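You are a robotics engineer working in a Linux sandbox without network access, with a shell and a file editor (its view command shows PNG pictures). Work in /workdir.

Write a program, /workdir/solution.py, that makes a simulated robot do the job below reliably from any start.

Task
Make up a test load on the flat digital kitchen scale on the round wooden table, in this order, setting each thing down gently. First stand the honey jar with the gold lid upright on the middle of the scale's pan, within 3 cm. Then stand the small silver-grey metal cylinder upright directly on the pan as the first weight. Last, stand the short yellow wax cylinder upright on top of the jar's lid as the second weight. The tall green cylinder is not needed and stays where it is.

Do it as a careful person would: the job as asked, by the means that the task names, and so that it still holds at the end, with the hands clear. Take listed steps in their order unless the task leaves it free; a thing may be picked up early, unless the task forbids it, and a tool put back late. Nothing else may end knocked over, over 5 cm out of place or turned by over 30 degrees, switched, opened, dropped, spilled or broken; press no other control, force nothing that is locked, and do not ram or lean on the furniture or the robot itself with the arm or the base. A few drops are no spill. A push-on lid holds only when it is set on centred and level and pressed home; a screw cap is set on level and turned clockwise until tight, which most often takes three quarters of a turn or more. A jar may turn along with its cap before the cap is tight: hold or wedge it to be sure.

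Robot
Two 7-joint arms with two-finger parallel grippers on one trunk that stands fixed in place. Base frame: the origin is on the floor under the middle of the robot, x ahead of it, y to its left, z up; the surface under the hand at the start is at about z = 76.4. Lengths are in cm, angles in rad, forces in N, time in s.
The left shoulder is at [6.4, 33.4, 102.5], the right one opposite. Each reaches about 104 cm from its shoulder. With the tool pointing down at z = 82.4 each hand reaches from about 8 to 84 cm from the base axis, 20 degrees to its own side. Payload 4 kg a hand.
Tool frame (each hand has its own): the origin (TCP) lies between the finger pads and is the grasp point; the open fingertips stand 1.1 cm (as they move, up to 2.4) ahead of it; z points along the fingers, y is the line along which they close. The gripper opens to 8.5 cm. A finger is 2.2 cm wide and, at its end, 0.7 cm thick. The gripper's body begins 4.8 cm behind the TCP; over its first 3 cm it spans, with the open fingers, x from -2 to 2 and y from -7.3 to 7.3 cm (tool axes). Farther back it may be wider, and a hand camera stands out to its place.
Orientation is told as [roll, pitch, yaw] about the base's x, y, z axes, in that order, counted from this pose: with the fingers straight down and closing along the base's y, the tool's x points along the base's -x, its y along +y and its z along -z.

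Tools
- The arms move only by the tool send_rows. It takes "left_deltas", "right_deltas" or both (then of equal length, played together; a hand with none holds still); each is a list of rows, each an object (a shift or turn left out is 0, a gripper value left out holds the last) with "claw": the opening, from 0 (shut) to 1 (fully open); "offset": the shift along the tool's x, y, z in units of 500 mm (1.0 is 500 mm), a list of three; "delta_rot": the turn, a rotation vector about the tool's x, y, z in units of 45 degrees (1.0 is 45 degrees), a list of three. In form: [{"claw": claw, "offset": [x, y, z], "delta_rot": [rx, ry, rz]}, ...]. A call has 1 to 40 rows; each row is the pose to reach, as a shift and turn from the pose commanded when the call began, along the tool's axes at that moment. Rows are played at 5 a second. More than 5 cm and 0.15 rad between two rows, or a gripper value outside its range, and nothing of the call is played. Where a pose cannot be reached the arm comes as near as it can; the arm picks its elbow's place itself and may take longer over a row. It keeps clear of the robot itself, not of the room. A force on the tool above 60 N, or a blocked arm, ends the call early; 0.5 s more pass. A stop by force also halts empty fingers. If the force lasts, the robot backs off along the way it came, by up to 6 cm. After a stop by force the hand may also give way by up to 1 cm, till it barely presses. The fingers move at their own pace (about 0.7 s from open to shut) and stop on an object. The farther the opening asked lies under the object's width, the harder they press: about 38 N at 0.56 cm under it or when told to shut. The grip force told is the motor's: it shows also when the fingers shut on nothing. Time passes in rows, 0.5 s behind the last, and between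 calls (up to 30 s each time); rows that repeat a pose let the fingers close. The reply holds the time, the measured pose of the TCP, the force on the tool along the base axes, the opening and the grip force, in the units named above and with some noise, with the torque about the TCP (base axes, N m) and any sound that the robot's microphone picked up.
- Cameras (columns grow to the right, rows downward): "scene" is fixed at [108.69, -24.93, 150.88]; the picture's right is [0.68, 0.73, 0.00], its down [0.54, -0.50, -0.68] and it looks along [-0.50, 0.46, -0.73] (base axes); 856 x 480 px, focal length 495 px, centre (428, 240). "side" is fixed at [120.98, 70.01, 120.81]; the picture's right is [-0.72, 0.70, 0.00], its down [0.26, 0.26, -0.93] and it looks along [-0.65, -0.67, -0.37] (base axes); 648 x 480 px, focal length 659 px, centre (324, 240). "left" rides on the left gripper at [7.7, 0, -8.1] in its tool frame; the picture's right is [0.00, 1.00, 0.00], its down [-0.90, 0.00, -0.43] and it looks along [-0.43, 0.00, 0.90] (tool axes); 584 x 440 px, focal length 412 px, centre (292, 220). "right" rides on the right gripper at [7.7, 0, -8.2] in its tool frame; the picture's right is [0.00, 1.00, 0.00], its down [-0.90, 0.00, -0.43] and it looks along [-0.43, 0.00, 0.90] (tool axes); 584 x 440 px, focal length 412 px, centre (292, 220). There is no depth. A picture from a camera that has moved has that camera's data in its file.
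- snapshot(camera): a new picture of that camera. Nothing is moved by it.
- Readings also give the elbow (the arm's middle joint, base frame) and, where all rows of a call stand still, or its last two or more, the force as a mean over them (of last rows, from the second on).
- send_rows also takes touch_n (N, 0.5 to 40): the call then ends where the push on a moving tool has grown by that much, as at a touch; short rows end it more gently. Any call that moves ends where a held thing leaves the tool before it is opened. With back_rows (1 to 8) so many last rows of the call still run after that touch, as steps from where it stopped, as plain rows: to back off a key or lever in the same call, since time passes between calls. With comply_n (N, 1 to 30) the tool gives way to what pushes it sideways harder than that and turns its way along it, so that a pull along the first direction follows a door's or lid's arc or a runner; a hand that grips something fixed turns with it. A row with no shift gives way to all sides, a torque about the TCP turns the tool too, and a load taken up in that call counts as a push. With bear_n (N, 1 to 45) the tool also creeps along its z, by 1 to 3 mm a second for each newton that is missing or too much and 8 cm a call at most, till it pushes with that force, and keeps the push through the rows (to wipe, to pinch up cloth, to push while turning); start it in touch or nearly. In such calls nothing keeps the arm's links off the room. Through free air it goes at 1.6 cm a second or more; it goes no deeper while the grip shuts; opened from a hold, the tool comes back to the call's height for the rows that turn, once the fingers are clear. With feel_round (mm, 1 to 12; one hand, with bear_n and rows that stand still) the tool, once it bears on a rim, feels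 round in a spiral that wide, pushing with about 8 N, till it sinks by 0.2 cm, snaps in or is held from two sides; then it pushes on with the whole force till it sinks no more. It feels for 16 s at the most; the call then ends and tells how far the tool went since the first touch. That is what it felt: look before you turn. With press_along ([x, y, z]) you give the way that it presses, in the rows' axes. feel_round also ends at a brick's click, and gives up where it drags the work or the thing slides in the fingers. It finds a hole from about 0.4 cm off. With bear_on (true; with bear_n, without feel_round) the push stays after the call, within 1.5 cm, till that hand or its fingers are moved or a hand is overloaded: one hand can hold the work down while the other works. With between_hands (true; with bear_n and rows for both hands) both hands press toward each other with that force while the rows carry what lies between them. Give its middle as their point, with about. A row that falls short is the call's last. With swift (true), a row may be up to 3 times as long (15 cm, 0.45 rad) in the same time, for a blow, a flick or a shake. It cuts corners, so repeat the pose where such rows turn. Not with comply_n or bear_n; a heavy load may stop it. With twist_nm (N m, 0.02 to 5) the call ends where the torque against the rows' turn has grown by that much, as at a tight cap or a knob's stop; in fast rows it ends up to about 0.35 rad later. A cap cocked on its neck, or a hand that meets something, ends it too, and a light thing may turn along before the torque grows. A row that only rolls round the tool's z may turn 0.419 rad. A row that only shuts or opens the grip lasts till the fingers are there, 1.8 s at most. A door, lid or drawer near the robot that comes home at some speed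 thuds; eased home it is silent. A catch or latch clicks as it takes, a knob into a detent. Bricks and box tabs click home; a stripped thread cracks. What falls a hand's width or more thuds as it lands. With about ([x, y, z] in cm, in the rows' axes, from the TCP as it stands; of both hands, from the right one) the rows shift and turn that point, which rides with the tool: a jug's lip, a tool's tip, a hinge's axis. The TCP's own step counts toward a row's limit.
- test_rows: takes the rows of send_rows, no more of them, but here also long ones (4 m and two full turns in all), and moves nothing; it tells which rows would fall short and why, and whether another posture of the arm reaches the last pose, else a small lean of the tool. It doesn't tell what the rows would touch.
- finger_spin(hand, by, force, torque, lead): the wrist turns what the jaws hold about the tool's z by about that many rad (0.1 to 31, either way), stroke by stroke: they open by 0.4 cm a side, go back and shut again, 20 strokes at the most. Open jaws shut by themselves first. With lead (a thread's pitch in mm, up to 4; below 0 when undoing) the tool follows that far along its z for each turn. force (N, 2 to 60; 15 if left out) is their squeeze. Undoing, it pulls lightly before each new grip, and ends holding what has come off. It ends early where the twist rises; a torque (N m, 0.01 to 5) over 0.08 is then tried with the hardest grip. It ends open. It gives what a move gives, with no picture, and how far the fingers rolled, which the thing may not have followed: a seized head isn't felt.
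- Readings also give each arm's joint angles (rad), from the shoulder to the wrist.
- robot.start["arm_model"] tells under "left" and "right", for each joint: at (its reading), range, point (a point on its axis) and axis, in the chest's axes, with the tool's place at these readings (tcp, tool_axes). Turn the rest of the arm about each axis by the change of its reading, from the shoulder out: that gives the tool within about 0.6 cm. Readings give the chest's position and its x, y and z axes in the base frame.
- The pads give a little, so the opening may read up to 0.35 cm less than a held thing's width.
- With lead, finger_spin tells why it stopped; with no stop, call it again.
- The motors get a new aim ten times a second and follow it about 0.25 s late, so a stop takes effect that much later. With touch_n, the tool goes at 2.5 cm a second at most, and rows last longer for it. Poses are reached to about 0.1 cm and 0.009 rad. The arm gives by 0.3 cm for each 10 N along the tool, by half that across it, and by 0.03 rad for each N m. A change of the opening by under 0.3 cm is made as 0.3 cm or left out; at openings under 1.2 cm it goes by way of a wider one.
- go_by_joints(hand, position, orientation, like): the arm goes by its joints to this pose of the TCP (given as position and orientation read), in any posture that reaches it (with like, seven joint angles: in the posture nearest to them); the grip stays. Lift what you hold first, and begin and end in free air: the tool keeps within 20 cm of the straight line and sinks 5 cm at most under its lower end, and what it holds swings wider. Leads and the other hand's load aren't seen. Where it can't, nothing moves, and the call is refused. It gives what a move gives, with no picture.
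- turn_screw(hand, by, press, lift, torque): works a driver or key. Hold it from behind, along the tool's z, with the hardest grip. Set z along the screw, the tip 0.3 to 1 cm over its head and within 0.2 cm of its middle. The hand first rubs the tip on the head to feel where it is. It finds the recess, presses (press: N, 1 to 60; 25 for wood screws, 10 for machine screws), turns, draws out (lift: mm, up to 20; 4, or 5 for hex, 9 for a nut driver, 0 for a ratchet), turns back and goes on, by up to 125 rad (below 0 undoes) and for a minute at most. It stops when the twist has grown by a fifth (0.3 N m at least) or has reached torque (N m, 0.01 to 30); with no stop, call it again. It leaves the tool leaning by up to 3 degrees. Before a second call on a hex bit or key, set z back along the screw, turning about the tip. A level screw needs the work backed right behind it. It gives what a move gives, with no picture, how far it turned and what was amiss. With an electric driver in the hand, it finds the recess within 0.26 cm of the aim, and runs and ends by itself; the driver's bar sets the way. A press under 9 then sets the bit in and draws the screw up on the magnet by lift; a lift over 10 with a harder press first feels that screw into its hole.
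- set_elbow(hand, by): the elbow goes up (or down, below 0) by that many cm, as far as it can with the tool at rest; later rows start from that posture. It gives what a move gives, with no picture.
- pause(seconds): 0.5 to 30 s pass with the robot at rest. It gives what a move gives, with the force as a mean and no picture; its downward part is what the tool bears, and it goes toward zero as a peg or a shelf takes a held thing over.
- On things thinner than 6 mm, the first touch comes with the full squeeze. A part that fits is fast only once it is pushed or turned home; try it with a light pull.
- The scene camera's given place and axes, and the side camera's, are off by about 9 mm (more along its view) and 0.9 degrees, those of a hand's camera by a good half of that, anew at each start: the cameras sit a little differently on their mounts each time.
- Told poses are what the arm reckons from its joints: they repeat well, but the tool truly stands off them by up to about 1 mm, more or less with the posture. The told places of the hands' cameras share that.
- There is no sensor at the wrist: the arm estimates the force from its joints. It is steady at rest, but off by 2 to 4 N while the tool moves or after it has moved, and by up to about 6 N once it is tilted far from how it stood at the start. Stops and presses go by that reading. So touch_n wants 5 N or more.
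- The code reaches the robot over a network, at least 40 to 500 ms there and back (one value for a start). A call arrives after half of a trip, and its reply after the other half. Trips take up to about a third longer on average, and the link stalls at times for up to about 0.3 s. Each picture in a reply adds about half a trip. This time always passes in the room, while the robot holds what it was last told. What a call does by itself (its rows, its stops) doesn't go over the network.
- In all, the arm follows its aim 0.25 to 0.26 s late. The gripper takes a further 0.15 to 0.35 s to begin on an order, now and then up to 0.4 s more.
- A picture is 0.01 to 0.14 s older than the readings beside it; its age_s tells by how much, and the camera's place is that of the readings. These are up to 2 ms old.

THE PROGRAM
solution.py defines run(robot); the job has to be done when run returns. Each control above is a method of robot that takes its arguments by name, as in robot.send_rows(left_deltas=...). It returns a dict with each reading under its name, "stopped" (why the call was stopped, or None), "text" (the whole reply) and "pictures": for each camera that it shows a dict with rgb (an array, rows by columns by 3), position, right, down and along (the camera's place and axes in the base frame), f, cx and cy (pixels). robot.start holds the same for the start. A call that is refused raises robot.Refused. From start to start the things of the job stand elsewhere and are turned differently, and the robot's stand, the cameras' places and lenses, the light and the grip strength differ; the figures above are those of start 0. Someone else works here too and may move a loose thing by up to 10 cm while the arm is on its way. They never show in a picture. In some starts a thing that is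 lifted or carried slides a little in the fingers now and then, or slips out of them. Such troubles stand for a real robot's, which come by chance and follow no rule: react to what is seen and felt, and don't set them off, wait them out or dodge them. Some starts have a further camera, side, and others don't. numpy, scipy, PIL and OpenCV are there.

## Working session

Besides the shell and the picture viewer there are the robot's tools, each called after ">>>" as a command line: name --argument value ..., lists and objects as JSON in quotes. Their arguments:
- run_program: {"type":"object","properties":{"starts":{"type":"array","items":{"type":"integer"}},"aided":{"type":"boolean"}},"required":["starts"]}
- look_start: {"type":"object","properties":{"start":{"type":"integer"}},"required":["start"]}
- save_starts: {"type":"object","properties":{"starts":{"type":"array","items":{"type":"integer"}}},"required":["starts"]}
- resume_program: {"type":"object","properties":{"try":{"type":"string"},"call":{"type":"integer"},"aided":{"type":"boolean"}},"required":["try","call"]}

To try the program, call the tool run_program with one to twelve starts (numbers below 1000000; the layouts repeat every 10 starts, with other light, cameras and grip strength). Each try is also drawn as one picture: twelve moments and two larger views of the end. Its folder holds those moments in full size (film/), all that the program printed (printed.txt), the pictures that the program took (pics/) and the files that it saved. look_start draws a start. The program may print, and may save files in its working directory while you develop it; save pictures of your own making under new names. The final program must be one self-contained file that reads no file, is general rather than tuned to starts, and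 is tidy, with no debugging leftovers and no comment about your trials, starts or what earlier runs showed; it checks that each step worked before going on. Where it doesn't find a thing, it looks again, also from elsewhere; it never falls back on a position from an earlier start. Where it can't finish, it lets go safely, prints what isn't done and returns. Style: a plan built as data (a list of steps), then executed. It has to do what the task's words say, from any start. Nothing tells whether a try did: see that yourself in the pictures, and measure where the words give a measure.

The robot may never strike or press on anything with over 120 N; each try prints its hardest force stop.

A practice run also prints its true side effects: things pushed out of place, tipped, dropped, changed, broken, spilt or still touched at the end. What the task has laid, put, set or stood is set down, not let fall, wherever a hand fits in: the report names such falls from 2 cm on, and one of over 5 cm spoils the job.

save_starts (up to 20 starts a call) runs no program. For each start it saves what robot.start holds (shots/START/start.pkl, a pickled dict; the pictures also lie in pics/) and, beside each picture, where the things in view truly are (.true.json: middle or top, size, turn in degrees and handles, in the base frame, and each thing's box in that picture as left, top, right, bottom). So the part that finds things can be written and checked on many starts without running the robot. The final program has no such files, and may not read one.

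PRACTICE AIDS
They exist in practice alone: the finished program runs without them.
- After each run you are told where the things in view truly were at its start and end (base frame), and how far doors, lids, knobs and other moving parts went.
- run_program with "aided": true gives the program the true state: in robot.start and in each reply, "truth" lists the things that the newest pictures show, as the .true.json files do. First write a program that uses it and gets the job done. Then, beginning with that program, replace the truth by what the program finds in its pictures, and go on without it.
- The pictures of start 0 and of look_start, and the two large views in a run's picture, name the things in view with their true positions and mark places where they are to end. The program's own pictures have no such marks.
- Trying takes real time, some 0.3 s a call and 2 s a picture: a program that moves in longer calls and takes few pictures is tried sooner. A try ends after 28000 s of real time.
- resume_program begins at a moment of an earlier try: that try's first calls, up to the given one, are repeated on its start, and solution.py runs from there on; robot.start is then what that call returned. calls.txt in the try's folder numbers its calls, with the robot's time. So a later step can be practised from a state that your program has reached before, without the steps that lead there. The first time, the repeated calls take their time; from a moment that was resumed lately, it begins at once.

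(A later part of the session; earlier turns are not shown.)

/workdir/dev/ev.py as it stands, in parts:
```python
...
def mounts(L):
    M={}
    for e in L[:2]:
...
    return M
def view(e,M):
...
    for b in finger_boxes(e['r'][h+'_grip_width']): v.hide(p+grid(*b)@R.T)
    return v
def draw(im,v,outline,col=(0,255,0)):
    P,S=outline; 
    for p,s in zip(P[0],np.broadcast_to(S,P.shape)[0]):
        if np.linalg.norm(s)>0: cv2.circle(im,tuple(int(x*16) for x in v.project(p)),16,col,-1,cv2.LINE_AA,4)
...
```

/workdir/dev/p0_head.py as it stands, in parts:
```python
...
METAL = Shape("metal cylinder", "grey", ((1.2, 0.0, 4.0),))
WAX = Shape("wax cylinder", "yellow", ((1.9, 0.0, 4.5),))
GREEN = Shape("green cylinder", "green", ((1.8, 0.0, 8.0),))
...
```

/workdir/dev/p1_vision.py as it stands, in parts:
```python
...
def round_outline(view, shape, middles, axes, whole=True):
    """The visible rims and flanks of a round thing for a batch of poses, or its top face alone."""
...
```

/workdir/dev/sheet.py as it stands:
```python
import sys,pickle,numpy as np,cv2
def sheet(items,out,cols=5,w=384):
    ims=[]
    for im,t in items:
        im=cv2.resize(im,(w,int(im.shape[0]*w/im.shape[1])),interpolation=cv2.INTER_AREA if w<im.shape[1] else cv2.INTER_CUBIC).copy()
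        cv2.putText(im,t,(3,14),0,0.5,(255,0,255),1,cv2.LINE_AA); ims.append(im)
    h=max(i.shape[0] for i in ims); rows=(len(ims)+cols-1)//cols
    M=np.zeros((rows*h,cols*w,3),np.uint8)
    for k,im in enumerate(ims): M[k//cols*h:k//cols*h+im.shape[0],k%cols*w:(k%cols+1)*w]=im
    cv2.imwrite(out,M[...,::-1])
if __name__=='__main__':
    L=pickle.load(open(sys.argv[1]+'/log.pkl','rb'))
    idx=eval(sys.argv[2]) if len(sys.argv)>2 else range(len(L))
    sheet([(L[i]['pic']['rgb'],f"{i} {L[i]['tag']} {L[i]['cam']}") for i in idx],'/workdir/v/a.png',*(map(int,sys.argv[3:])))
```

```bash
cd /workdir; ls dev runs | head -80; cat dev/p0_head.py
```

```text
dev:
aided1.py
bundle.pkl
ev.py
p0_head.py
p1_vision.py
padview.py
sheet.py
t1.py
t2.py
t3.py
t3b.py
t4.py
t5.py
t6.py
t7.py
t8.py
t9.py

runs:
002_start3
003_start0
003_start3
004_start3
005_start1
005_start10
005_start11
005_start12
005_start2
005_start3
005_start4
005_start5
005_start6
005_start7
005_start8
005_start9
"""Make up a test load on the kitchen scale: honey jar, metal weight, wax weight.

The hand cameras are calibrated on the finger pads, then the known outlines of the things
are fitted to the edges in their pictures. Each step of PLAN is a pick and place that is
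watched all the way, ends with a set-down by touch, and is checked before the next begins.
Lengths are in cm, angles in rad, and places in the base frame unless said otherwise.
"""
from dataclasses import dataclass, replace
from itertools import product

import cv2
import numpy as np
from scipy.spatial.transform import Rotation

UP = np.array([0.0, 0.0, 1.0])
TABLE_Z = 76.4
PAN_Z = TABLE_Z + 1.8
FULL_OPENING = 8.5


@dataclass(frozen=True)
class Shape:
    """A round thing: its colour and its stacked sections as (radius, from, to) along its axis."""
    name: str
    colour: str
    sections: tuple

    @property
    def radius(self):
        return max(section[0] for section in self.sections)

    @property
    def height(self):
        return self.sections[-1][2]


JAR = Shape("honey jar", "yellow", ((3.45, 0.4, 6.8), (2.83, 8.5, 9.8)))
METAL = Shape("metal cylinder", "grey", ((1.2, 0.0, 4.0),))
WAX = Shape("wax cylinder", "yellow", ((1.9, 0.0, 4.5),))
GREEN = Shape("green cylinder", "green", ((1.8, 0.0, 8.0),))
LID_GROOVE = (2.28, 2.42)


# ---------------------------------------------------------------- geometry

def unit(vectors):
    return vectors / np.maximum(np.linalg.norm(vectors, axis=-1, keepdims=True), 1e-9)


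def heading(angle):
    """Level unit vectors for angles counted from the base's x."""
    return np.stack([np.cos(angle), np.sin(angle), np.zeros_like(angle)], -1)


def bearing(vector):
    return np.arctan2(vector[1], vector[0])


def wrap(angle):
    return (angle + np.pi) % (2 * np.pi) - np.pi


def level_distance(a, b):
    return np.hypot(*(a - b)[:2])


def grid(*axes):
    return np.stack(np.meshgrid(*axes, indexing="ij"), -1).reshape(-1, len(axes))


def fingertip(opening):
    """How far the fingertips stand ahead of the TCP, from the gripper's linkage."""
    return np.sqrt(5.75 ** 2 - (opening / 2 - 0.55) ** 2) - 3.3


def finger_boxes(opening):
    """The fingers and their links as boxes (x, y and z ranges) in the tool frame."""
    half, tip = opening / 2, fingertip(opening)
    boxes = [((-1.1, 1.1), (half, half + 0.8), (tip - 3.8, tip)),
             ((-0.8, 0.8), (half, half + 1.6), (tip - 3.8, tip - 0.9)),
             ((-1.5, 1.5), (half + 0.1, half + 2.0), (tip - 5.2, tip - 3.6)),
             ((-0.8, 0.8), (half + 1.0, half + 3.6), (tip - 6.0, tip - 4.0))]
    return boxes + [(x, (-y[1], -y[0]), z) for x, y, z in boxes]


@dataclass(frozen=True)
class Thing:
    """Where a round thing is: its middle, its axis from foot to top, and how well it was seen."""
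    shape: Shape
    middle: np.ndarray
    axis: np.ndarray
    quality: float = 1.0

    @property
    def upright(self):
        return self.axis[2] > 0.9

    @property
    def foot(self):
        return self.middle - self.axis * self.shape.height / 2

    @property
    def top(self):
        return self.middle + self.axis * self.shape.height / 2

    def surface(self):
        """Points on the cylinder that encloses the thing."""
        across = unit(np.cross(self.axis, [0.6, 0.64, 0.48]))
        along, angle = grid(np.linspace(-0.5, 0.5, 5), np.arange(16) * np.pi / 8).T[..., None]
        ring = np.cos(angle) * across + np.sin(angle) * np.cross(self.axis, across)
        return self.middle + along * self.shape.height * self.axis + self.shape.radius * ring

    def distance(self, points):
        """Signed distance of points from the cylinder that encloses the thing."""
        along = (points - self.middle) @ self.axis
        radial = np.linalg.norm(points - self.middle - along[..., None] * self.axis, axis=-1)
        return box_distance(np.stack([radial - self.shape.radius,
                                      np.abs(along) - self.shape.height / 2], -1))


@dataclass(frozen=True)
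class Scale:
    """Where the scale is: the middle of its top and the way from its display to its pan."""
    middle: np.ndarray
    yaw: float
    quality: float = 1.0

    LENGTH, WIDTH, CORNER = 22.0, 17.0, 1.8
    PAN_OFFSET, PAN_HALF = 1.8, 7.0
    DISPLAY, DISPLAY_SIZE = (-8.6, 0.0), (2.5, 6.0)
    BUTTON, BUTTON_RADIUS = (-8.6, -5.5), 0.9

    @property
    def axes(self):
        return np.array([heading(self.yaw), heading(self.yaw + np.pi / 2), UP])

    @property
    def pan(self):
        return self.middle + self.PAN_OFFSET * self.axes[0]

    def distance(self, points):
        local = (points - self.middle) @ self.axes.T
        return box_distance(np.abs(local + UP) - [self.LENGTH / 2, self.WIDTH / 2, 1.0])


def box_distance(excess):
    """Signed distance from how far points exceed a body's half sizes along each of its axes."""
    return np.linalg.norm(np.maximum(excess, 0), axis=-1) + np.minimum(excess.max(-1), 0)
```

```bash
cd /workdir; cat dev/p1_vision.py; cat dev/ev.py
```

```text
# ---------------------------------------------------------------- pictures

class View:
    """A hand camera's picture, with its place corrected for how the camera sits on its mount."""

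    def __init__(self, picture, mount):
        axes = np.array([picture["right"], picture["down"], picture["along"]], float)
        self.position = np.array(picture["position"], float) + mount[:3] @ axes
        self.axes = Rotation.from_rotvec([0, 0, -mount[3]]).as_matrix() @ axes
        self.focal = picture["f"]
        self.centre = np.array([picture["cx"], picture["cy"]]) - 0.5
        red, green, blue = np.moveaxis(np.log(np.asarray(picture["rgb"], np.float32) + 12), -1, 0)
        self.tones = np.dstack([(red + green + blue) / 3, red - green, green - blue])
        self.clear = np.zeros(red.shape, np.float32)
        self.clear[3:-3, 3:-3] = 1
        self._gradients = {}
        self._hues = np.moveaxis(cv2.GaussianBlur(self.tones, (0, 0), 1.5), -1, 0)[1:]

    def project(self, points):
        local = (points - self.position) @ self.axes.T
        return self.centre + self.focal * local[..., :2] / np.maximum(local[..., 2:], 0.5)

    def pixels_per_cm(self, point):
        return self.focal / max((point - self.position) @ self.axes[2], 4.0)

    def hide(self, points):
        """Leave out the part of the picture that a convex body covers."""
        hull = cv2.convexHull(np.round(self.project(points)).astype(np.int32))
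        cv2.fillConvexPoly(self.clear, hull, 0)
        cv2.polylines(self.clear, [hull], True, 0, 7)

    def sample(self, image, points):
        return self._at(image, self.project(points))

    def edges(self, points, steps, blur, aside=0.0):
        """For short outline pieces: the edge strength along each, its length, and whether it shows."""
        if blur not in self._gradients:
            smooth = cv2.GaussianBlur(self.tones, (0, 0), blur)
            self._gradients[blur] = [cv2.Sobel(smooth, -1, dx, 1 - dx, scale=blur / 8) for dx in (1, 0)]
        pixels = self.project(points)
        tangent = self.project(points + 0.01 * steps) - pixels
        length = 100 * np.linalg.norm(tangent, axis=-1)
        tangent = unit(tangent).astype(np.float32)
        pixels = pixels + aside * tangent[..., ::-1] * [1, -1]
        gx, gy = (self._at(gradient, pixels) for gradient in self._gradients[blur])
        tx, ty = tangent[..., :1], tangent[..., 1:]
        strength = np.linalg.norm(gx * ty - gy * tx, axis=-1) - np.linalg.norm(gx * tx + gy * ty, axis=-1)
        return strength, length, self._at(self.clear, pixels)

    @staticmethod
    def _at(image, pixels):
        return cv2.remap(image, pixels.astype(np.float32), None, cv2.INTER_LINEAR)

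    def colour(self, name):
        """How much each pixel is of the named colour, from 0 to 1."""
        red, green = self._hues
        margin = {"yellow": np.minimum(green - np.abs(red) - 0.08, red + 0.15) / 0.15,
                  "green": (np.minimum(-red, green) - 0.08) / 0.1,
                  "grey": (0.3 - np.hypot(red, green)) / 0.15}[name]
        return np.clip(margin, 0, 1) * self.clear


def edge_score(view, outline, blur):
    """For each of a batch of outlines, how much of it runs along edges; hidden parts count a little."""
    strength, length, shows = view.edges(*outline, blur)
    merit = np.sign(strength) * np.log1p(np.abs(strength) / 0.012)
    return (length * (shows * merit + (1 - shows) * 0.4)).sum(1) / (length.sum(1) + 1e-6)


def edge_support(view, outline):
    """For one outline: the share of its visible part that lies on an edge, and the share that shows."""
    strength, length, shows = view.edges(*outline, 1.2)
    best = np.max([strength] + [view.edges(*outline, 1.2, aside)[0] for aside in (-1, 1)], 0)
    beside = np.mean([view.edges(*outline, 1.2, aside)[0] for aside in (-4, 4)], 0)
    seen = length * shows
    on_edge = np.clip((best - np.maximum(beside, 0) - 0.004) / 0.008, 0, 1)
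    return (seen * on_edge).sum() / (seen.sum() + 1e-6), seen.sum() / (length.sum() + 1e-6)


def fit(view, outline_of, guesses, spread, blur):
    """The parameters whose outline fits the edges best, by a search that narrows round the best guess."""
    best = guesses[np.argmax(edge_score(view, outline_of(guesses), blur))]
    random = np.random.default_rng(0)
    for turn in range(10):
        trials = best + random.normal(size=(25 * len(best), len(best))) * spread * 0.68 ** turn
        trials[0] = best
        scores = edge_score(view, outline_of(trials), max(1.2, blur / 2 ** (turn // 3)))
        best = trials[np.argsort(scores)[-3:]].mean(0)
    return best


def polyline(corners, spacing):
    """Middles and steps of short pieces along a line through the corners."""
    parts = [np.linspace(a, b, max(1, round(np.linalg.norm(np.subtract(b, a)) / spacing)), endpoint=False)
             for a, b in zip(corners, corners[1:])]
    points = np.vstack(parts + [corners[-1]])
    return (points[1:] + points[:-1]) / 2, np.diff(points, axis=0)


def joined(outlines):
    return [np.concatenate(part, -2) for part in zip(*outlines)]


def arc(centre, radius, start, stop, count):
    return list(np.array([*centre, 0]) + radius * heading(np.linspace(start, stop, count)))


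# ---------------------------------------------------------------- the camera's mount

def fit_mount(view, position, rotation, opening):
    """The camera's shift and roll on its mount, from the light strips on the open finger pads."""
    tip, inner, outer = fingertip(opening) + PAD_DZ, opening / 2 + 0.08, opening / 2 + 0.57
    strip = [(inner, tip - 3.37), (inner, tip), (outer, tip), (outer, tip - 3.37), (inner, tip - 3.37)]
    points, steps = joined([polyline([(PAD_X, side * y, z) for y, z in strip], 0.16) for side in (1, -1)])

    def seen_with(mounts, tool_points):
        local = (position + tool_points @ rotation.T - view.position) @ view.axes.T - mounts[:, None, :3]
        return view.position + local @ Rotation.from_rotvec(mounts[:, 3:] * UP).as_matrix() @ view.axes

    def outline_of(mounts):
        moved = seen_with(mounts, points)
        return moved, seen_with(mounts, points + steps) - moved

    def lightness(mounts, y):
        line = np.array([(PAD_X, side * y, tip - z) for side in (1, -1) for z in np.linspace(1.3, 3.2, 6)])
        return view.sample(smooth, seen_with(mounts, line))

    smooth = cv2.GaussianBlur(view.tones[..., 0], (0, 0), 2)
    shifts = np.arange(-1.2, 1.21, 0.08)
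    guesses = grid(shifts, shifts, shifts, [0.0])
    darker = np.maximum(lightness(guesses, inner - 0.15), lightness(guesses, outer + 0.15))
    contrast = np.minimum(lightness(guesses, (inner + outer) / 2) - darker, 0.3).reshape(-1, 2, 6).mean(2).min(1)
    mount = fit(view, outline_of, guesses[np.argsort(contrast)[-300:]], np.array([0.06, 0.06, 0.06, 0.01]), 2.4)
    return mount, edge_support(view, outline_of(mount[None]))[0]

PAD_DZ, PAD_X = -0.535, 1.26

# ---------------------------------------------------------------- the scale

def scale_outline(poses, part):
    """The scale's rim, or the edges of its display and button, for a batch of (x, y, yaw)."""
    if part == "rim":
        x, y = Scale.LENGTH / 2 - Scale.CORNER, Scale.WIDTH / 2 - Scale.CORNER
        corners = [point for k, centre in enumerate([(x, y), (-x, y), (-x, -y), (x, -y)])
                   for point in arc(centre, Scale.CORNER, k * np.pi / 2, (k + 1) * np.pi / 2, 4)]
        points, steps = polyline(corners + corners[:1], 1.0)
    else:
        signs = np.array([(1, 1), (-1, 1), (-1, -1), (1, -1), (1, 1)])
        window = [(*corner, 0) for corner in Scale.DISPLAY + signs * Scale.DISPLAY_SIZE / 2]
        points, steps = joined([polyline(window, 0.6),
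                                polyline(arc(Scale.BUTTON, Scale.BUTTON_RADIUS, 0, 2 * np.pi, 13), 1.0)])
    turns = Rotation.from_rotvec(-poses[:, 2:] * UP).as_matrix()
    return points @ turns + np.c_[poses[:, :2], np.full(len(poses), PAN_Z)][:, None], steps @ turns


def find_scale(view):
    """The best match for the scale in a view."""
    def whole(poses):
        return joined([scale_outline(poses, "rim"), scale_outline(poses, "controls")])

    places = grid(*[np.arange(-40, 41, 1.0) + centre for centre in view.position[:2]])
    places = places[view.sample(view.clear, np.c_[places, np.full(len(places), PAN_Z)][None])[0] > 0]
    blur = round(0.45 * view.pixels_per_cm(view.position * [1, 1, 0] + UP * PAN_Z), 1)
    leads = []
    for yaw in np.radians(np.arange(0, 180, 6)):
        points, steps = scale_outline(np.array([[0, 0, yaw]]), "rim")
        points = points[:, ::2] + np.pad(places, ((0, 0), (0, 1)))[:, None]
        scores = edge_score(view, (points, steps[:, ::2]), blur)
        leads.append((scores.max(), *places[scores.argmax()], yaw))
    found = []
    for (_, x, y, yaw), half_turn in product(sorted(leads)[-3:], (0, np.pi)):
        guesses = np.array([x, y, yaw + half_turn]) + grid(*np.outer([0.4, 0.4, 0.03], np.arange(-2, 3)))
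        pose = fit(view, whole, guesses, np.array([0.25, 0.25, 0.02]), blur / 2)
        rim, shown = edge_support(view, scale_outline(pose[None], "rim"))
        controls, controls_shown = edge_support(view, scale_outline(pose[None], "controls"))
        quality = rim * min(1.0, shown / 0.7) * (0.5 + 0.5 * controls * min(1.0, controls_shown / 0.6))
        found.append(Scale(np.array([*pose[:2], PAN_Z]), wrap(pose[2]), quality))
    return max(found, key=lambda scale: scale.quality)


# ---------------------------------------------------------------- round things

def round_outline(view, shape, middles, axes, whole=True):
    """The visible rims and flanks of a round thing for a batch of poses, or its top face alone."""
    angles = (np.arange(28) - 13.5) * np.pi / 14
    to_camera = view.position - middles
    level = (to_camera * axes).sum(1, keepdims=True)
    facing = unit(to_camera - level * axes)
    across = np.cross(axes, facing)
    away = np.maximum((to_camera * facing).sum(1, keepdims=True), 1e-6)
    ring = np.cos(angles)[:, None] * facing[:, None] + np.sin(angles)[:, None] * across[:, None]
    ring_steps = np.cross(axes[:, None], ring) * np.pi / 14

    def rim(radius, height, shows):
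        return (middles + height * axes)[:, None] + radius * ring, radius * ring_steps * shows[..., None]

    top = shape.height / 2
    pieces = [rim(radius, top, level > top + 0.5 * away) for radius in LID_GROOVE if shape is JAR]
    if not whole:
        return joined(pieces + [rim(shape.sections[-1][0], top, level > top)])
    for radius, low, high in shape.sections:
        low, high = low - top, high - top
        limb = np.minimum(radius / away, 1.0)
        near_side = np.cos(angles) > limb
        pieces.append(rim(radius, low, near_side | (level < low)))
        if high == top:
            pieces.append(rim(radius, high, near_side | (level > high)))
        for side in (1, -1):
            flank = middles + radius * (limb * facing + side * np.sqrt(1 - limb ** 2) * across)
            points = flank[:, None] + np.linspace(low, high, 17)[1::2, None] * axes[:, None]
            pieces.append((points, np.repeat((axes * (limb < 1) * (high - low) / 8)[:, None], 8, 1)))
    return joined(pieces)


def judged(view, thing, whole=True):
    """The thing with a quality from 0 to 1: how well its outline and colour match the view."""
    shape = thing.shape
    support, shown = edge_support(view, round_outline(view, shape, thing.middle[None], thing.axis[None], whole))
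    radius, low, high = shape.sections[-1]
    part = Thing(replace(shape, sections=((radius, 0, high - low),)),
                 thing.top - thing.axis * (high - low) / 2, thing.axis)
    hull = cv2.convexHull(np.round(view.project(part.surface())).astype(np.int32))
    inside = cv2.fillConvexPoly(np.zeros_like(view.clear), hull, 1)
    colour = (view.colour(shape.colour) * inside).sum() / ((view.clear * inside).sum() + 1)
    return replace(thing, quality=support * min(1.0, shown / 0.55) * min(1.0, 0.25 + 1.5 * colour))


def fit_resting(view, shape, spot, upright, reach):
    """The best fit of a thing that stands or lies with its coloured part within reach of a spot."""
    def pose_of(params):
        middles = np.c_[params[:, :2], np.full(len(params), spot[2])]
        if upright:
            return middles + UP * shape.height / 2, np.tile(UP, (len(params), 1))
        axes = heading(params[:, 2])
        return middles + UP * shape.radius - axes * shape.sections[-1][1] / 2, axes

    whole = shape is not JAR or not upright
    step = min(shape.radius / 5, 0.4)
    offsets = np.arange(-round(reach / step), round(reach / step) + 1) * step
    ranges = [spot[0] + offsets, spot[1] + offsets]
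    if not upright:
        ranges.append(np.radians(np.arange(0, 360 if shape is JAR else 180, 12)))
    blur = 0.6 * max(2, round(step * view.pixels_per_cm(spot + UP * shape.radius)))
    best = fit(view, lambda params: round_outline(view, shape, *pose_of(params), whole), grid(*ranges),
               np.array([step / 2, step / 2, 0.1])[:len(ranges)], blur)
    middles, axes = pose_of(best[None])
    return judged(view, Thing(shape, middles[0], axes[0]), whole)


def refit(view, thing, reach=1.0):
    """The best fit of a thing near where it is believed to be."""
    shape = thing.shape
    if thing.upright:
        return fit_resting(view, shape, thing.foot, True, reach)
    spot = thing.middle - UP * shape.radius + thing.axis * shape.sections[-1][1] / 2
    seen = fit_resting(view, shape, spot, False, reach)
    return replace(seen, axis=-seen.axis) if shape is not JAR and seen.axis @ thing.axis < 0 else seen


def fit_held(view, thing, rotation):
    """The best fit of a held thing, which can slide and swing only between the pads."""
    def pose_of(params):
        swung = Rotation.from_rotvec(params[:, 2:] * rotation[:, 1]).apply(thing.axis)
        return thing.middle + params[:, :2] @ rotation[:, ::2].T, swung

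    shifts = np.arange(-1.5, 1.51, 0.25)
    best = fit(view, lambda params: round_outline(view, thing.shape, *pose_of(params)),
               grid(shifts, shifts, np.arange(-0.4, 0.41, 0.1)), np.array([0.15, 0.15, 0.06]), 3.6)
    middles, axes = pose_of(best[None])
    return judged(view, Thing(thing.shape, middles[0], axes[0]))


def colour_spots(view, shape, height):
    """Places at a height where the picture has a patch of the thing's colour and size, best first."""
    cell, size = 0.25, 401
    places = view.position * [1, 1, 0] + grid(*[(np.arange(size) - size // 2) * cell] * 2, [height])
    places = places.reshape(size, size, 3)
    radius = shape.sections[-1][0] / cell
    clear, colour = (view.sample(image, places) for image in (view.clear, view.colour(shape.colour)))

    def mean(image, width):
        return cv2.GaussianBlur(image * clear, (0, 0), width) / (cv2.GaussianBlur(clear, (0, 0), width) + 0.05)

    strength = mean(colour, 0.6 * radius)
    if shape.colour == "grey":
        light, red, green = np.moveaxis(view.sample(view.tones, places), -1, 0)
        duller, lighter = (mean(x, 0.5 * radius) - mean(x, 1.5 * radius) for x in (-red - green, light))
        strength = strength * (np.maximum(duller, 0) + 0.4 * np.abs(lighter)) * 5
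    peaks = strength == cv2.dilate(strength, np.ones((2 * round(radius) + 1,) * 2))
    peaks &= strength * clear > 0.08
    return places[peaks][np.argsort(-strength[peaks])]


def find_round(view, shape, scale):
    """The best match for a thing, standing or lying, on the table or on the scale, or None."""
    found = []
    for upright in (True, False):
        rise = (shape.sections[-1][1] + 2 * shape.height) / 3 if upright else shape.radius
        for spot in colour_spots(view, shape, TABLE_Z + rise)[:10 if shape.colour == "grey" else 3]:
            higher = view.position + (spot - view.position) * (
                (PAN_Z + rise - view.position[2]) / (spot[2] - view.position[2]))
            on_scale = scale is not None and scale.distance(higher - UP * rise) < 0.1
            spot = (higher if on_scale else spot) - UP * rise
            found.append(fit_resting(view, shape, spot, upright, min(shape.radius, 2.0)))
    return max(found, key=lambda thing: thing.quality + 0.05 * thing.upright, default=None)
import pickle,glob,sys,time,numpy as np
exec(open('/workdir/dev/p0_head.py').read()+open('/workdir/dev/p1_vision.py').read())
from sheet import sheet
NAMES={JAR:'honey jar',METAL:'solder ingot',WAX:'cake of wax',GREEN:'bar of polishing compound'}
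def pose(r,h): return np.array(r[h+'_position']), Rotation.from_euler('xyz',r[h+'_orientation']).as_matrix()@np.diag([-1.,1,-1])
CAM_AX=np.array([[0,1,0],[-.9026,0,-.4305],[-.4305,0,.9026]]); CAM_P=np.array([7.72,0,-8.2])
def tool_of(c):
    R=np.array([c['right'],c['down'],c['along']]).T@CAM_AX
    return c['position']-R@CAM_P,R
def mounts(L):
    M={}
    for e in L[:2]:
        h=e['cam']; M[h]=fit_mount(View(e['pic'],np.zeros(4)),*tool_of(e['pic']),e['r'][h+'_grip_width'])
    return M
def view(e,M):
    h=e['cam']; v=View(e['pic'],M[h][0]); p,R=tool_of(e['pic'])
    for b in finger_boxes(e['r'][h+'_grip_width']): v.hide(p+grid(*b)@R.T)
    return v
def draw(im,v,outline,col=(0,255,0)):
    P,S=outline; 
    for p,s in zip(P[0],np.broadcast_to(S,P.shape)[0]):
        if np.linalg.norm(s)>0: cv2.circle(im,tuple(int(x*16) for x in v.project(p)),16,col,-1,cv2.LINE_AA,4)
def logs(pat='005'):
    for f in sorted(glob.glob(f'/workdir/runs/{pat}_*/log.pkl')): yield f.split('/')[-2],pickle.load(open(f,'rb'))
```

```bash
cd /workdir; cat dev/aided1.py; cat dev/t9.py; cat dev/sheet.py
```

```text
import time, os, pickle, numpy as np
from collections import namedtuple
from scipy.spatial.transform import Rotation as Rot
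TABLE_Z=76.4; PAN_Z=78.2
UP=np.array([0,0,1.])
SH={'jar':(3.5,9.9),'metal':(1.2,4.0),'wax':(1.9,4.5),'green':(1.8,8.0)}
NAMES={'honey jar':'jar','solder ingot':'metal','cake of wax':'wax','bar of polishing compound':'green','kitchen scale pan':'pan'}
def ori(az,t): return Rot.from_euler('ZY',[az,-t]).as_matrix()@np.diag([1.,-1,-1])
def wrap(a): return (a+np.pi)%(2*np.pi)-np.pi
def box(x,y,z,s=0.9):
    g=np.stack(np.meshgrid(*[np.linspace(a,b,int(np.ceil(abs(b-a)/s))+1) for a,b in (x,y,z)],indexing='ij'),-1)
    m=np.ones(g.shape[:3],bool); m[1:-1,1:-1,1:-1]=False
    return g[m]
def tip(w): return -3.3+np.sqrt(5.75**2-(w/2-0.55)**2)
def hand_points(w):
    a,t=w/2,tip(w)
    f=np.vstack([box((-1.1,1.1),(a,a+0.8),(t-3.8,t)),box((-1.4,1.4),(a+.2,a+2.2),(t-5.2,t-3.4)),box((-0.9,0.9),(a,a+1.6),(t-3.8,t-1)),box((-2,2),(0,7.3),(-9,-4.8),1.3)])
    return np.vstack([f,f*[1,-1,1],box((-4.2,4.2),(-4.2,4.2),(-24,-8),2),box((-6.3,-4),(-2.2,2.2),(-12.5,-7.8),1.5),box((4,10.2),(-2,2),(-12,-7.5),1.5),box((4,9.5),(-4.6,4.6),(-16,-13),2)])
def gap(P,obs):
    d=np.full(P.shape[:-1],99.)
    for b,r,h in obs:
        q=P-b; dr=np.hypot(q[...,0],q[...,1])-r; dz=q[...,2]-h
        d=np.minimum(d,np.where((dr<0)&(dz<0),np.maximum(dr,dz),np.hypot(np.maximum(dr,0),np.maximum(dz,0))))
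    return d.min()
class Job:
    def __init__(s,robot):
        s.robot=robot; s.r=robot.start; s.n=0; s.T={}; s.log=[]
        s.sh={h:np.array(s.r['chest position'])+s.r['arm_model'][h]['point'][1] for h in ('left','right')}
        s.take(robot.start); s.cams=list(robot.start['pictures'])
    def take(s,r):
        for t in r.get('truth',[]):
            if t['name'] in NAMES:
                n=NAMES[t['name']]
                s.T[n]=t
    def base(s,n):
        t=s.T[n]
        return np.array(t['top']) if n=='pan' else np.array([*t['centre'][:2],t['foot_top_z'][0]])
    def pose(s,h): return np.array(s.r[h+'_position']), Rot.from_euler('xyz',s.r[h+'_orientation']).as_matrix()@np.diag([-1.,1,-1])
    def azt(s,h):
        R=s.pose(h)[1]; az=np.arctan2(R[0,1],-R[1,1]); return az,np.arctan2(R[0,2]*np.cos(az)+R[1,2]*np.sin(az),-R[2,2])
    def snap(s,cam,tag):
        if cam not in s.cams: return
        x=s.robot.snapshot(camera=cam); s.take(x)
        s.log.append(dict(tag=tag,cam=cam,pic=x['pictures'][cam],truth=x['truth'],known=dict(s.T),r={k:v for k,v in s.r.items() if k not in('pictures','text','truth','arm_model')}))
    def rows(s,h,poses,claw=None):
        p0,R0=s.pose(h); out=[]
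        for p,R in poses:
            d={'offset':list(R0.T@(p-p0)/50),'delta_rot':list(Rot.from_matrix(R0.T@R).as_rotvec()/(np.pi/4))}
            if claw is not None: d['claw']=claw
            out.append(d)
        return out
    def send(s,tag,**kw):
        s.r=s.robot.send_rows(**kw); s.take(s.r)
        h='left' if 'left_deltas' in kw else 'right'
        print(f"{s.r['time_s']:6.1f} {tag:10s} {h} p={s.r[h+'_position']} F={s.r[h+'_wrist_force']} w={s.r[h+'_grip_width']} gf={s.r[h+'_gripper_force']} q={np.round(s.r[h+'_joint angles'],2).tolist()} stop={s.r['stopped']}", {k:v for k,v in s.r.items() if not k.startswith(('left','right','chest')) and k not in('text','truth','pictures','stopped','time_s') or 'short' in k})
        return s.r['stopped']
    def path(s,h,p,az,t,speed=4.0,n=None,a0=None):
        p0=s.pose(h)[0]; a,t0=s.azt(h); a=a if a0 is None else a0
        n=n or int(np.clip(np.ceil(1.5*max(np.linalg.norm(p-p0)/speed,np.hypot(az-a,t-t0)/0.14)),2,40))
        u=np.arange(1,n+1)/n; u=u*u*(3-2*u)
        return [(p0+(p-p0)*k,ori(a+(az-a)*k,t0+(t-t0)*k)) for k in u]
    def move(s,tag,h,p,az,t,speed=4.0,claw=None,**kw):
        return s.send(tag,**{h+'_deltas':s.rows(h,s.path(h,np.array(p,float),az,t,speed),claw)},**kw)
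    def grip(s,h,w): s.send('grip',**{h+'_deltas':[{'claw':float(np.clip(w/8.5,0,1))}]})
    def reach(s,h,p,az,t):
        R=ori(az,t); d=p-31*R[:,2]-s.sh[h]; L=np.linalg.norm(d)
        if L>71 or L<27: return False
        rad=np.arctan2(d[1],d[0])
        if abs(wrap(az-rad))>np.radians(115): return False
        el=np.arcsin(d[2]/L)-np.arccos((L*L+31.4**2-42.1**2)/(2*L*31.4))
        fore=np.array([np.cos(el)*np.cos(rad),np.cos(el)*np.sin(rad),np.sin(el)]); upv=np.array([-np.sin(el)*np.cos(rad),-np.sin(el)*np.sin(rad),np.cos(el)])
        return np.arccos(fore@R[:,2])<1.9 and -(upv@R[:,2])>0.3
    def obstacles(s,skip): return [(s.base(n),*SH[n]) for n in SH if n in s.T and n!=skip]
    def gh(s,n,t):
        if n=='jar': return 6.7-0.5*np.sin(t)
        return 0.7+tip(2*SH[n][0])*np.cos(t)+1.1*np.sin(t)
    def best_az(s,h,n,b,t,w):
        P=hand_points(w); obs=s.obstacles(n); best=(-99,None)
        p=b+UP*s.gh(n,t); rad=np.arctan2(*(p-s.sh[h])[1::-1])
        for az in rad+np.radians(np.arange(-100,101,10)):
            R=ori(az,t)
            if not all(s.reach(h,q,az,t) for q in (p,p+UP*12,p-R[:,2]*10)): continue
            Q=p+P@R.T
            g=min(gap(Q-R[:,2]*k,obs) for k in (0,2,4,7))
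            sc=min(g,3)-0.5*abs(az-rad)
            if sc>best[0]: best=(sc,az)
        return best
    def choose(s,n,targets):
        best=(-50,)
        for h in ('left','right'):
            for t in np.radians([10,20,30,40,50]):
                a,az=s.best_az(h,n,s.base(n),t,min(8.5,2*SH[n][0]+3))
                if az is None: continue
                for b in targets:
                    c,az2=s.best_az(h,n,b,t,min(8.5,2*SH[n][0]+1.5))
                    sc=a+c-1.5*abs(t-0.35)-0.01*np.linalg.norm(s.base(n)-s.sh[h])
                    if sc>best[0]: best=(sc,h,t,az,b,az2,a,c)
        print('choose',n,best); return best[1:6]
    def park(s,h):
        sg=1 if h=='left' else -1
        if np.linalg.norm(s.pose(h)[0]-[45,sg*48,112])>2: s.move('park',h,[45,sg*48,112],sg*0.3,0.2)
    def show(s,n): print('     truth',n,{k:v for k,v in s.T[n].items() if k in('centre','tilt','yaw','foot_top_z')})
    def run(s):
        kw={}
        for h,sg in (('left',1),('right',-1)):
            m=s.r['arm_model'][h]; a,_=s.azt(h)
            q7=m['at'][6]*np.sign(m['axis'][6][2])
            a0=np.pi+wrap(a-np.pi) if q7>0 else -np.pi+wrap(a-np.pi)
            kw[h+'_deltas']=s.rows(h,s.path(h,np.array([50,sg*22,116.]),0,0.35,n=38,a0=a0))
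        s.send('flip',**kw)
        s.snap('left','survey'); s.snap('right','survey')
        s.send('shut',left_deltas=[{'claw':0}],right_deltas=[{'claw':0}])
        s.snap('left','shut'); s.snap('right','shut')
        s.send('survey',**{h+'_deltas':s.rows(h,s.path(h,np.array([76,sg*22,116.]),0,0.55,n=12),1.0) for h,sg in (('left',1),('right',-1))})
        s.snap('left','survey'); s.snap('right','survey')
        for n in ('jar','metal','wax'):
            pan=s.base('pan')
            if n=='jar': tg=[pan]
            elif n=='metal': tg=[pan+[a*4.4,b*4.6,0] for a in(1,-1) for b in (1,-1)]
            else: tg=[s.base('jar')+UP*9.9]
            h,t,az,b,az2=s.choose(n,tg); o='left' if h=='right' else 'right'
            s.park(o)
            R=ori(az,t); w=min(8.5,2*SH[n][0]+3); g=s.gh(n,t)
            p=s.base(n)+UP*g
            s.move('over',h,(p-R[:,2]*10)*[1,1,0]+UP*103,az,t,claw=1.0); s.snap(h,'over '+n); s.show(n)
            for k in range(3):
                p=s.base(n)+UP*g
                s.move('hover',h,p-R[:,2]*9,az,t,claw=w/8.5); s.snap(h,'hover '+n); s.show(n)
                if np.linalg.norm(s.base(n)+UP*g-p)<0.3: break
            s.move('down',h,p,az,t,speed=2.0); s.snap(h,'down '+n); s.show(n)
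            s.grip(h,0); s.snap(h,'grip '+n); s.show(n)
            z=max(b[2],TABLE_Z+(8 if n=='jar' else 11.7))+2.5+g
            st=s.move('lift',h,[*p[:2],z],az,t,speed=1.0); s.snap(h,'lift '+n); s.show(n)
            if not st:
                st=s.move('carry',h,[*b[:2],z],az2,t,speed=2); s.snap(h,'carry '+n); s.show(n)
            if not st:
                st=s.move('lower',h,b+UP*(g+2),az2,t,speed=2); s.snap(h,'lower '+n); s.show(n)
            if st or s.r[h+'_grip_width']<1:
                print(s.r['text']); s.robot.pause(seconds=2); s.snap('scene','lost'); s.snap(h,'lost'); s.show(n); s.grip(h,8.5)
                s.move('up',h,s.pose(h)[0]+UP*15,*s.azt(h)); s.snap(h,'lost'); s.show(n); return
            p0,R2=s.pose(h); s.snap('side','held '+n)
            s.send('touch',**{h+'_deltas':s.rows(h,[(p0-UP*0.15*k,R2) for k in range(1,21)])},touch_n=6); s.show(n)
            s.grip(h,min(8.5,2*SH[n][0]+1.5)); s.snap(h,'open '+n); s.show(n)
            s.move('back',h,s.pose(h)[0]-R2[:,2]*9,az2,t); s.snap(h,'back '+n)
            s.move('up',h,s.pose(h)[0]*[1,1,0]+UP*106,az2,t,claw=1.0); s.snap(h,'up '+n); s.show(n)
        s.snap('side','end')
def run(robot):
    import sys; sys.stdout=open('out.txt','w',buffering=1)
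    j=Job(robot)
    try: j.run()
    finally: pickle.dump(j.log,open('log.pkl','wb'))
from ev import *
from multiprocessing import Pool
def work(f):
    cv2.setNumThreads(1)
    n=f.split('/')[-2]; L=pickle.load(open(f,'rb')); M=mounts(L); out=[]
    for i,e in enumerate(L):
        if e['cam'] not in M or e['tag'].split()[0] not in('survey','over','hover','up','lost'): continue
        v=view(e,M); pan=e['known'].get('pan'); sc=Scale(np.array(pan['top'])-[1.8,0,0],0.)
        for sh,k in ((JAR,'jar'),(METAL,'metal'),(WAX,'wax'),(GREEN,'green')):
            t=e['known'].get(k) or L[-1]['known'].get(k)
            if t is None: continue
            mid=np.array(t['centre'])
            if mid[2]>88: continue
            vis=v.sample(v.clear,Thing(sh,mid,UP).surface()[None]).mean()
            t0=time.time(); th=find_round(v,sh,sc); dt=time.time()-t0
            out.append((n,i,e['tag'],k,vis,th.quality if th else 0,level_distance(th.middle,mid) if th else 99,(th.upright==(t['tilt']<20)) if th else 0,dt,th))
    return out
if __name__=='__main__':
    R=sum(Pool(2).map(work,sorted(glob.glob('/workdir/runs/005_*/log.pkl'))),[])
    for k in('jar','metal','wax','green'):
        r=[x for x in R if x[3]==k]; vis=[x for x in r if x[4]>.9]; hit=[x for x in vis if x[6]<1.5 and x[7]]
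        print(k,'visible',len(vis),'hit',len(hit),'q',np.percentile([x[5] for x in hit],[0,5,25,50]).round(2),'err',np.percentile([x[6] for x in hit],[50,95,100]).round(2),'t',np.mean([x[8] for x in r]).round(2))
        print('   missed',[(x[0][4:],x[1],x[2],round(x[5],2),round(x[6],1),x[7]) for x in vis if x not in hit][:8])
        F=sorted([x for x in r if x[6]>1.5 or not x[7]],key=lambda x:-x[5])[:8]
        print('   false',[f"{x[0][4:]} {x[1]} {x[2]} vis{x[4]:.1f} q{x[5]:.2f} d{x[6]:.1f} {'U' if x[9].upright else 'L'}" for x in F])
    pickle.dump([x[:9]+((x[9].middle,x[9].axis) if x[9] else (None,None)) for x in R],open('t9.pkl','wb'))
import sys,pickle,numpy as np,cv2
def sheet(items,out,cols=5,w=384):
    ims=[]
    for im,t in items:
        im=cv2.resize(im,(w,int(im.shape[0]*w/im.shape[1])),interpolation=cv2.INTER_AREA if w<im.shape[1] else cv2.INTER_CUBIC).copy()
        cv2.putText(im,t,(3,14),0,0.5,(255,0,255),1,cv2.LINE_AA); ims.append(im)
    h=max(i.shape[0] for i in ims); rows=(len(ims)+cols-1)//cols
    M=np.zeros((rows*h,cols*w,3),np.uint8)
    for k,im in enumerate(ims): M[k//cols*h:k//cols*h+im.shape[0],k%cols*w:(k%cols+1)*w]=im
    cv2.imwrite(out,M[...,::-1])
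if __name__=='__main__':
    L=pickle.load(open(sys.argv[1]+'/log.pkl','rb'))
    idx=eval(sys.argv[2]) if len(sys.argv)>2 else range(len(L))
    sheet([(L[i]['pic']['rgb'],f"{i} {L[i]['tag']} {L[i]['cam']}") for i in idx],'/workdir/v/a.png',*(map(int,sys.argv[3:])))
```

```bash
cd /workdir/dev; sed -i "s/F=sorted(\[x for x in r if x\[6\]>1.5 or not x\[7\]\]/F=sorted([x for x in r if x[9] is not None and (x[6]>1.5 or not x[7])]/" t9.py; time python3 t9.py; cat > t10.py <<'E'
from ev import *
R=pickle.load(open('t9.pkl','rb')); k=sys.argv[1]; sh={'jar':JAR,'metal':METAL,'wax':WAX,'green':GREEN}[k]
F=sorted([x for x in R if x[3]==k and x[9] is not None and (x[6]>1.5 or not x[7])],key=lambda x:-x[5])[:int(sys.argv[2])]
items=[]
for x in F:
    L=pickle.load(open(f'/workdir/runs/{x[0]}/log.pkl','rb')); M=mounts(L); e=L[x[1]]; v=view(e,M); im=np.array(e['pic']['rgb']).copy()
    draw(im,v,round_outline(v,sh,x[9][None],x[10][None]),(255,0,0))
    items.append((im,f'{x[0][4:]} {x[1]} {x[2]} q{x[5]:.2f}'))
sheet(items,'/workdir/v/a.png',4,480)
E
python3 t10.py metal 16
```

```text
jar visible 71 hit 69 q [0.35 0.49 0.71 0.77] err [0.27 0.5  0.56] t 0.32
   missed [('start1', 0, 'survey', np.float64(0.46), np.float64(26.7), np.True_), ('start2', 0, 'survey', np.float64(0.53), np.float64(49.3), np.False_)]
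   false ['start11 28 over wax vis0.5 q0.57 d0.3 L', 'start2 0 survey vis1.0 q0.53 d49.3 L', 'start6 5 survey vis0.0 q0.51 d15.6 L', 'start3 1 survey vis0.0 q0.49 d62.3 U', 'start1 0 survey vis1.0 q0.46 d26.7 U', 'start11 5 survey vis0.0 q0.46 d34.7 U', 'start1 5 survey vis0.0 q0.45 d34.5 U', 'start3 5 survey vis0.0 q0.43 d60.3 U']
metal visible 65 hit 52 q [0.76 0.84 0.98 1.  ] err [0.18 0.46 0.55] t 0.65
   missed [('start1', 27, 'up metal', np.float64(0.85), np.float64(7.9), np.False_), ('start1', 38, 'up wax', np.float64(0.86), np.float64(7.9), np.False_), ('start10', 27, 'up metal', np.float64(0.72), np.float64(7.7), np.False_), ('start10', 38, 'up wax', np.float64(0.65), np.float64(7.7), np.False_), ('start11', 27, 'up metal', np.float64(0.77), np.float64(7.7), np.False_), ('start11', 38, 'up wax', np.float64(0.88), np.float64(6.8), np.False_), ('start2', 27, 'up metal', np.float64(0.76), np.float64(7.8), np.False_), ('start2', 38, 'up wax', np.float64(0.81), np.float64(7.8), np.False_)]
   false ['start5 0 survey vis0.0 q0.93 d29.9 U', 'start8 0 survey vis0.0 q0.92 d36.6 L', 'start10 0 survey vis0.1 q0.92 d29.0 L', 'start4 1 survey vis0.2 q0.92 d25.7 U', 'start7 27 up metal vis1.0 q0.90 d7.5 L', 'start9 16 up jar vis0.0 q0.90 d23.3 L', 'start6 16 up jar vis0.0 q0.90 d35.9 L', 'start12 4 survey vis0.0 q0.89 d67.7 L']
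wax visible 55 hit 55 q [1. 1. 1. 1.] err [0.2  0.47 0.56] t 0.14
   missed []
   false ['start8 7 hover jar vis0.0 q0.88 d60.8 U', 'start9 0 survey vis0.0 q0.87 d20.2 L', 'start6 7 hover jar vis0.1 q0.82 d20.8 U', 'start5 6 over jar vis0.0 q0.80 d43.8 U', 'start2 7 hover jar vis0.0 q0.79 d44.0 U', 'start12 7 hover jar vis0.0 q0.79 d43.9 U', 'start4 16 up jar vis0.3 q0.79 d21.9 U', 'start5 0 survey vis0.0 q0.76 d43.3 U']
green visible 39 hit 39 q [1. 1. 1. 1.] err [0.22 0.43 0.5 ] t 0.06
   missed []
   false ['start1 1 survey vis0.6 q0.72 d2.9 L', 'start8 7 hover jar vis0.5 q0.64 d2.5 L', 'start6 7 hover jar vis0.6 q0.34 d1.3 L', 'start3 0 survey vis0.0 q0.19 d31.2 L']
real	1m31.542s
user	2m51.921s
sys	0m6.228s
```

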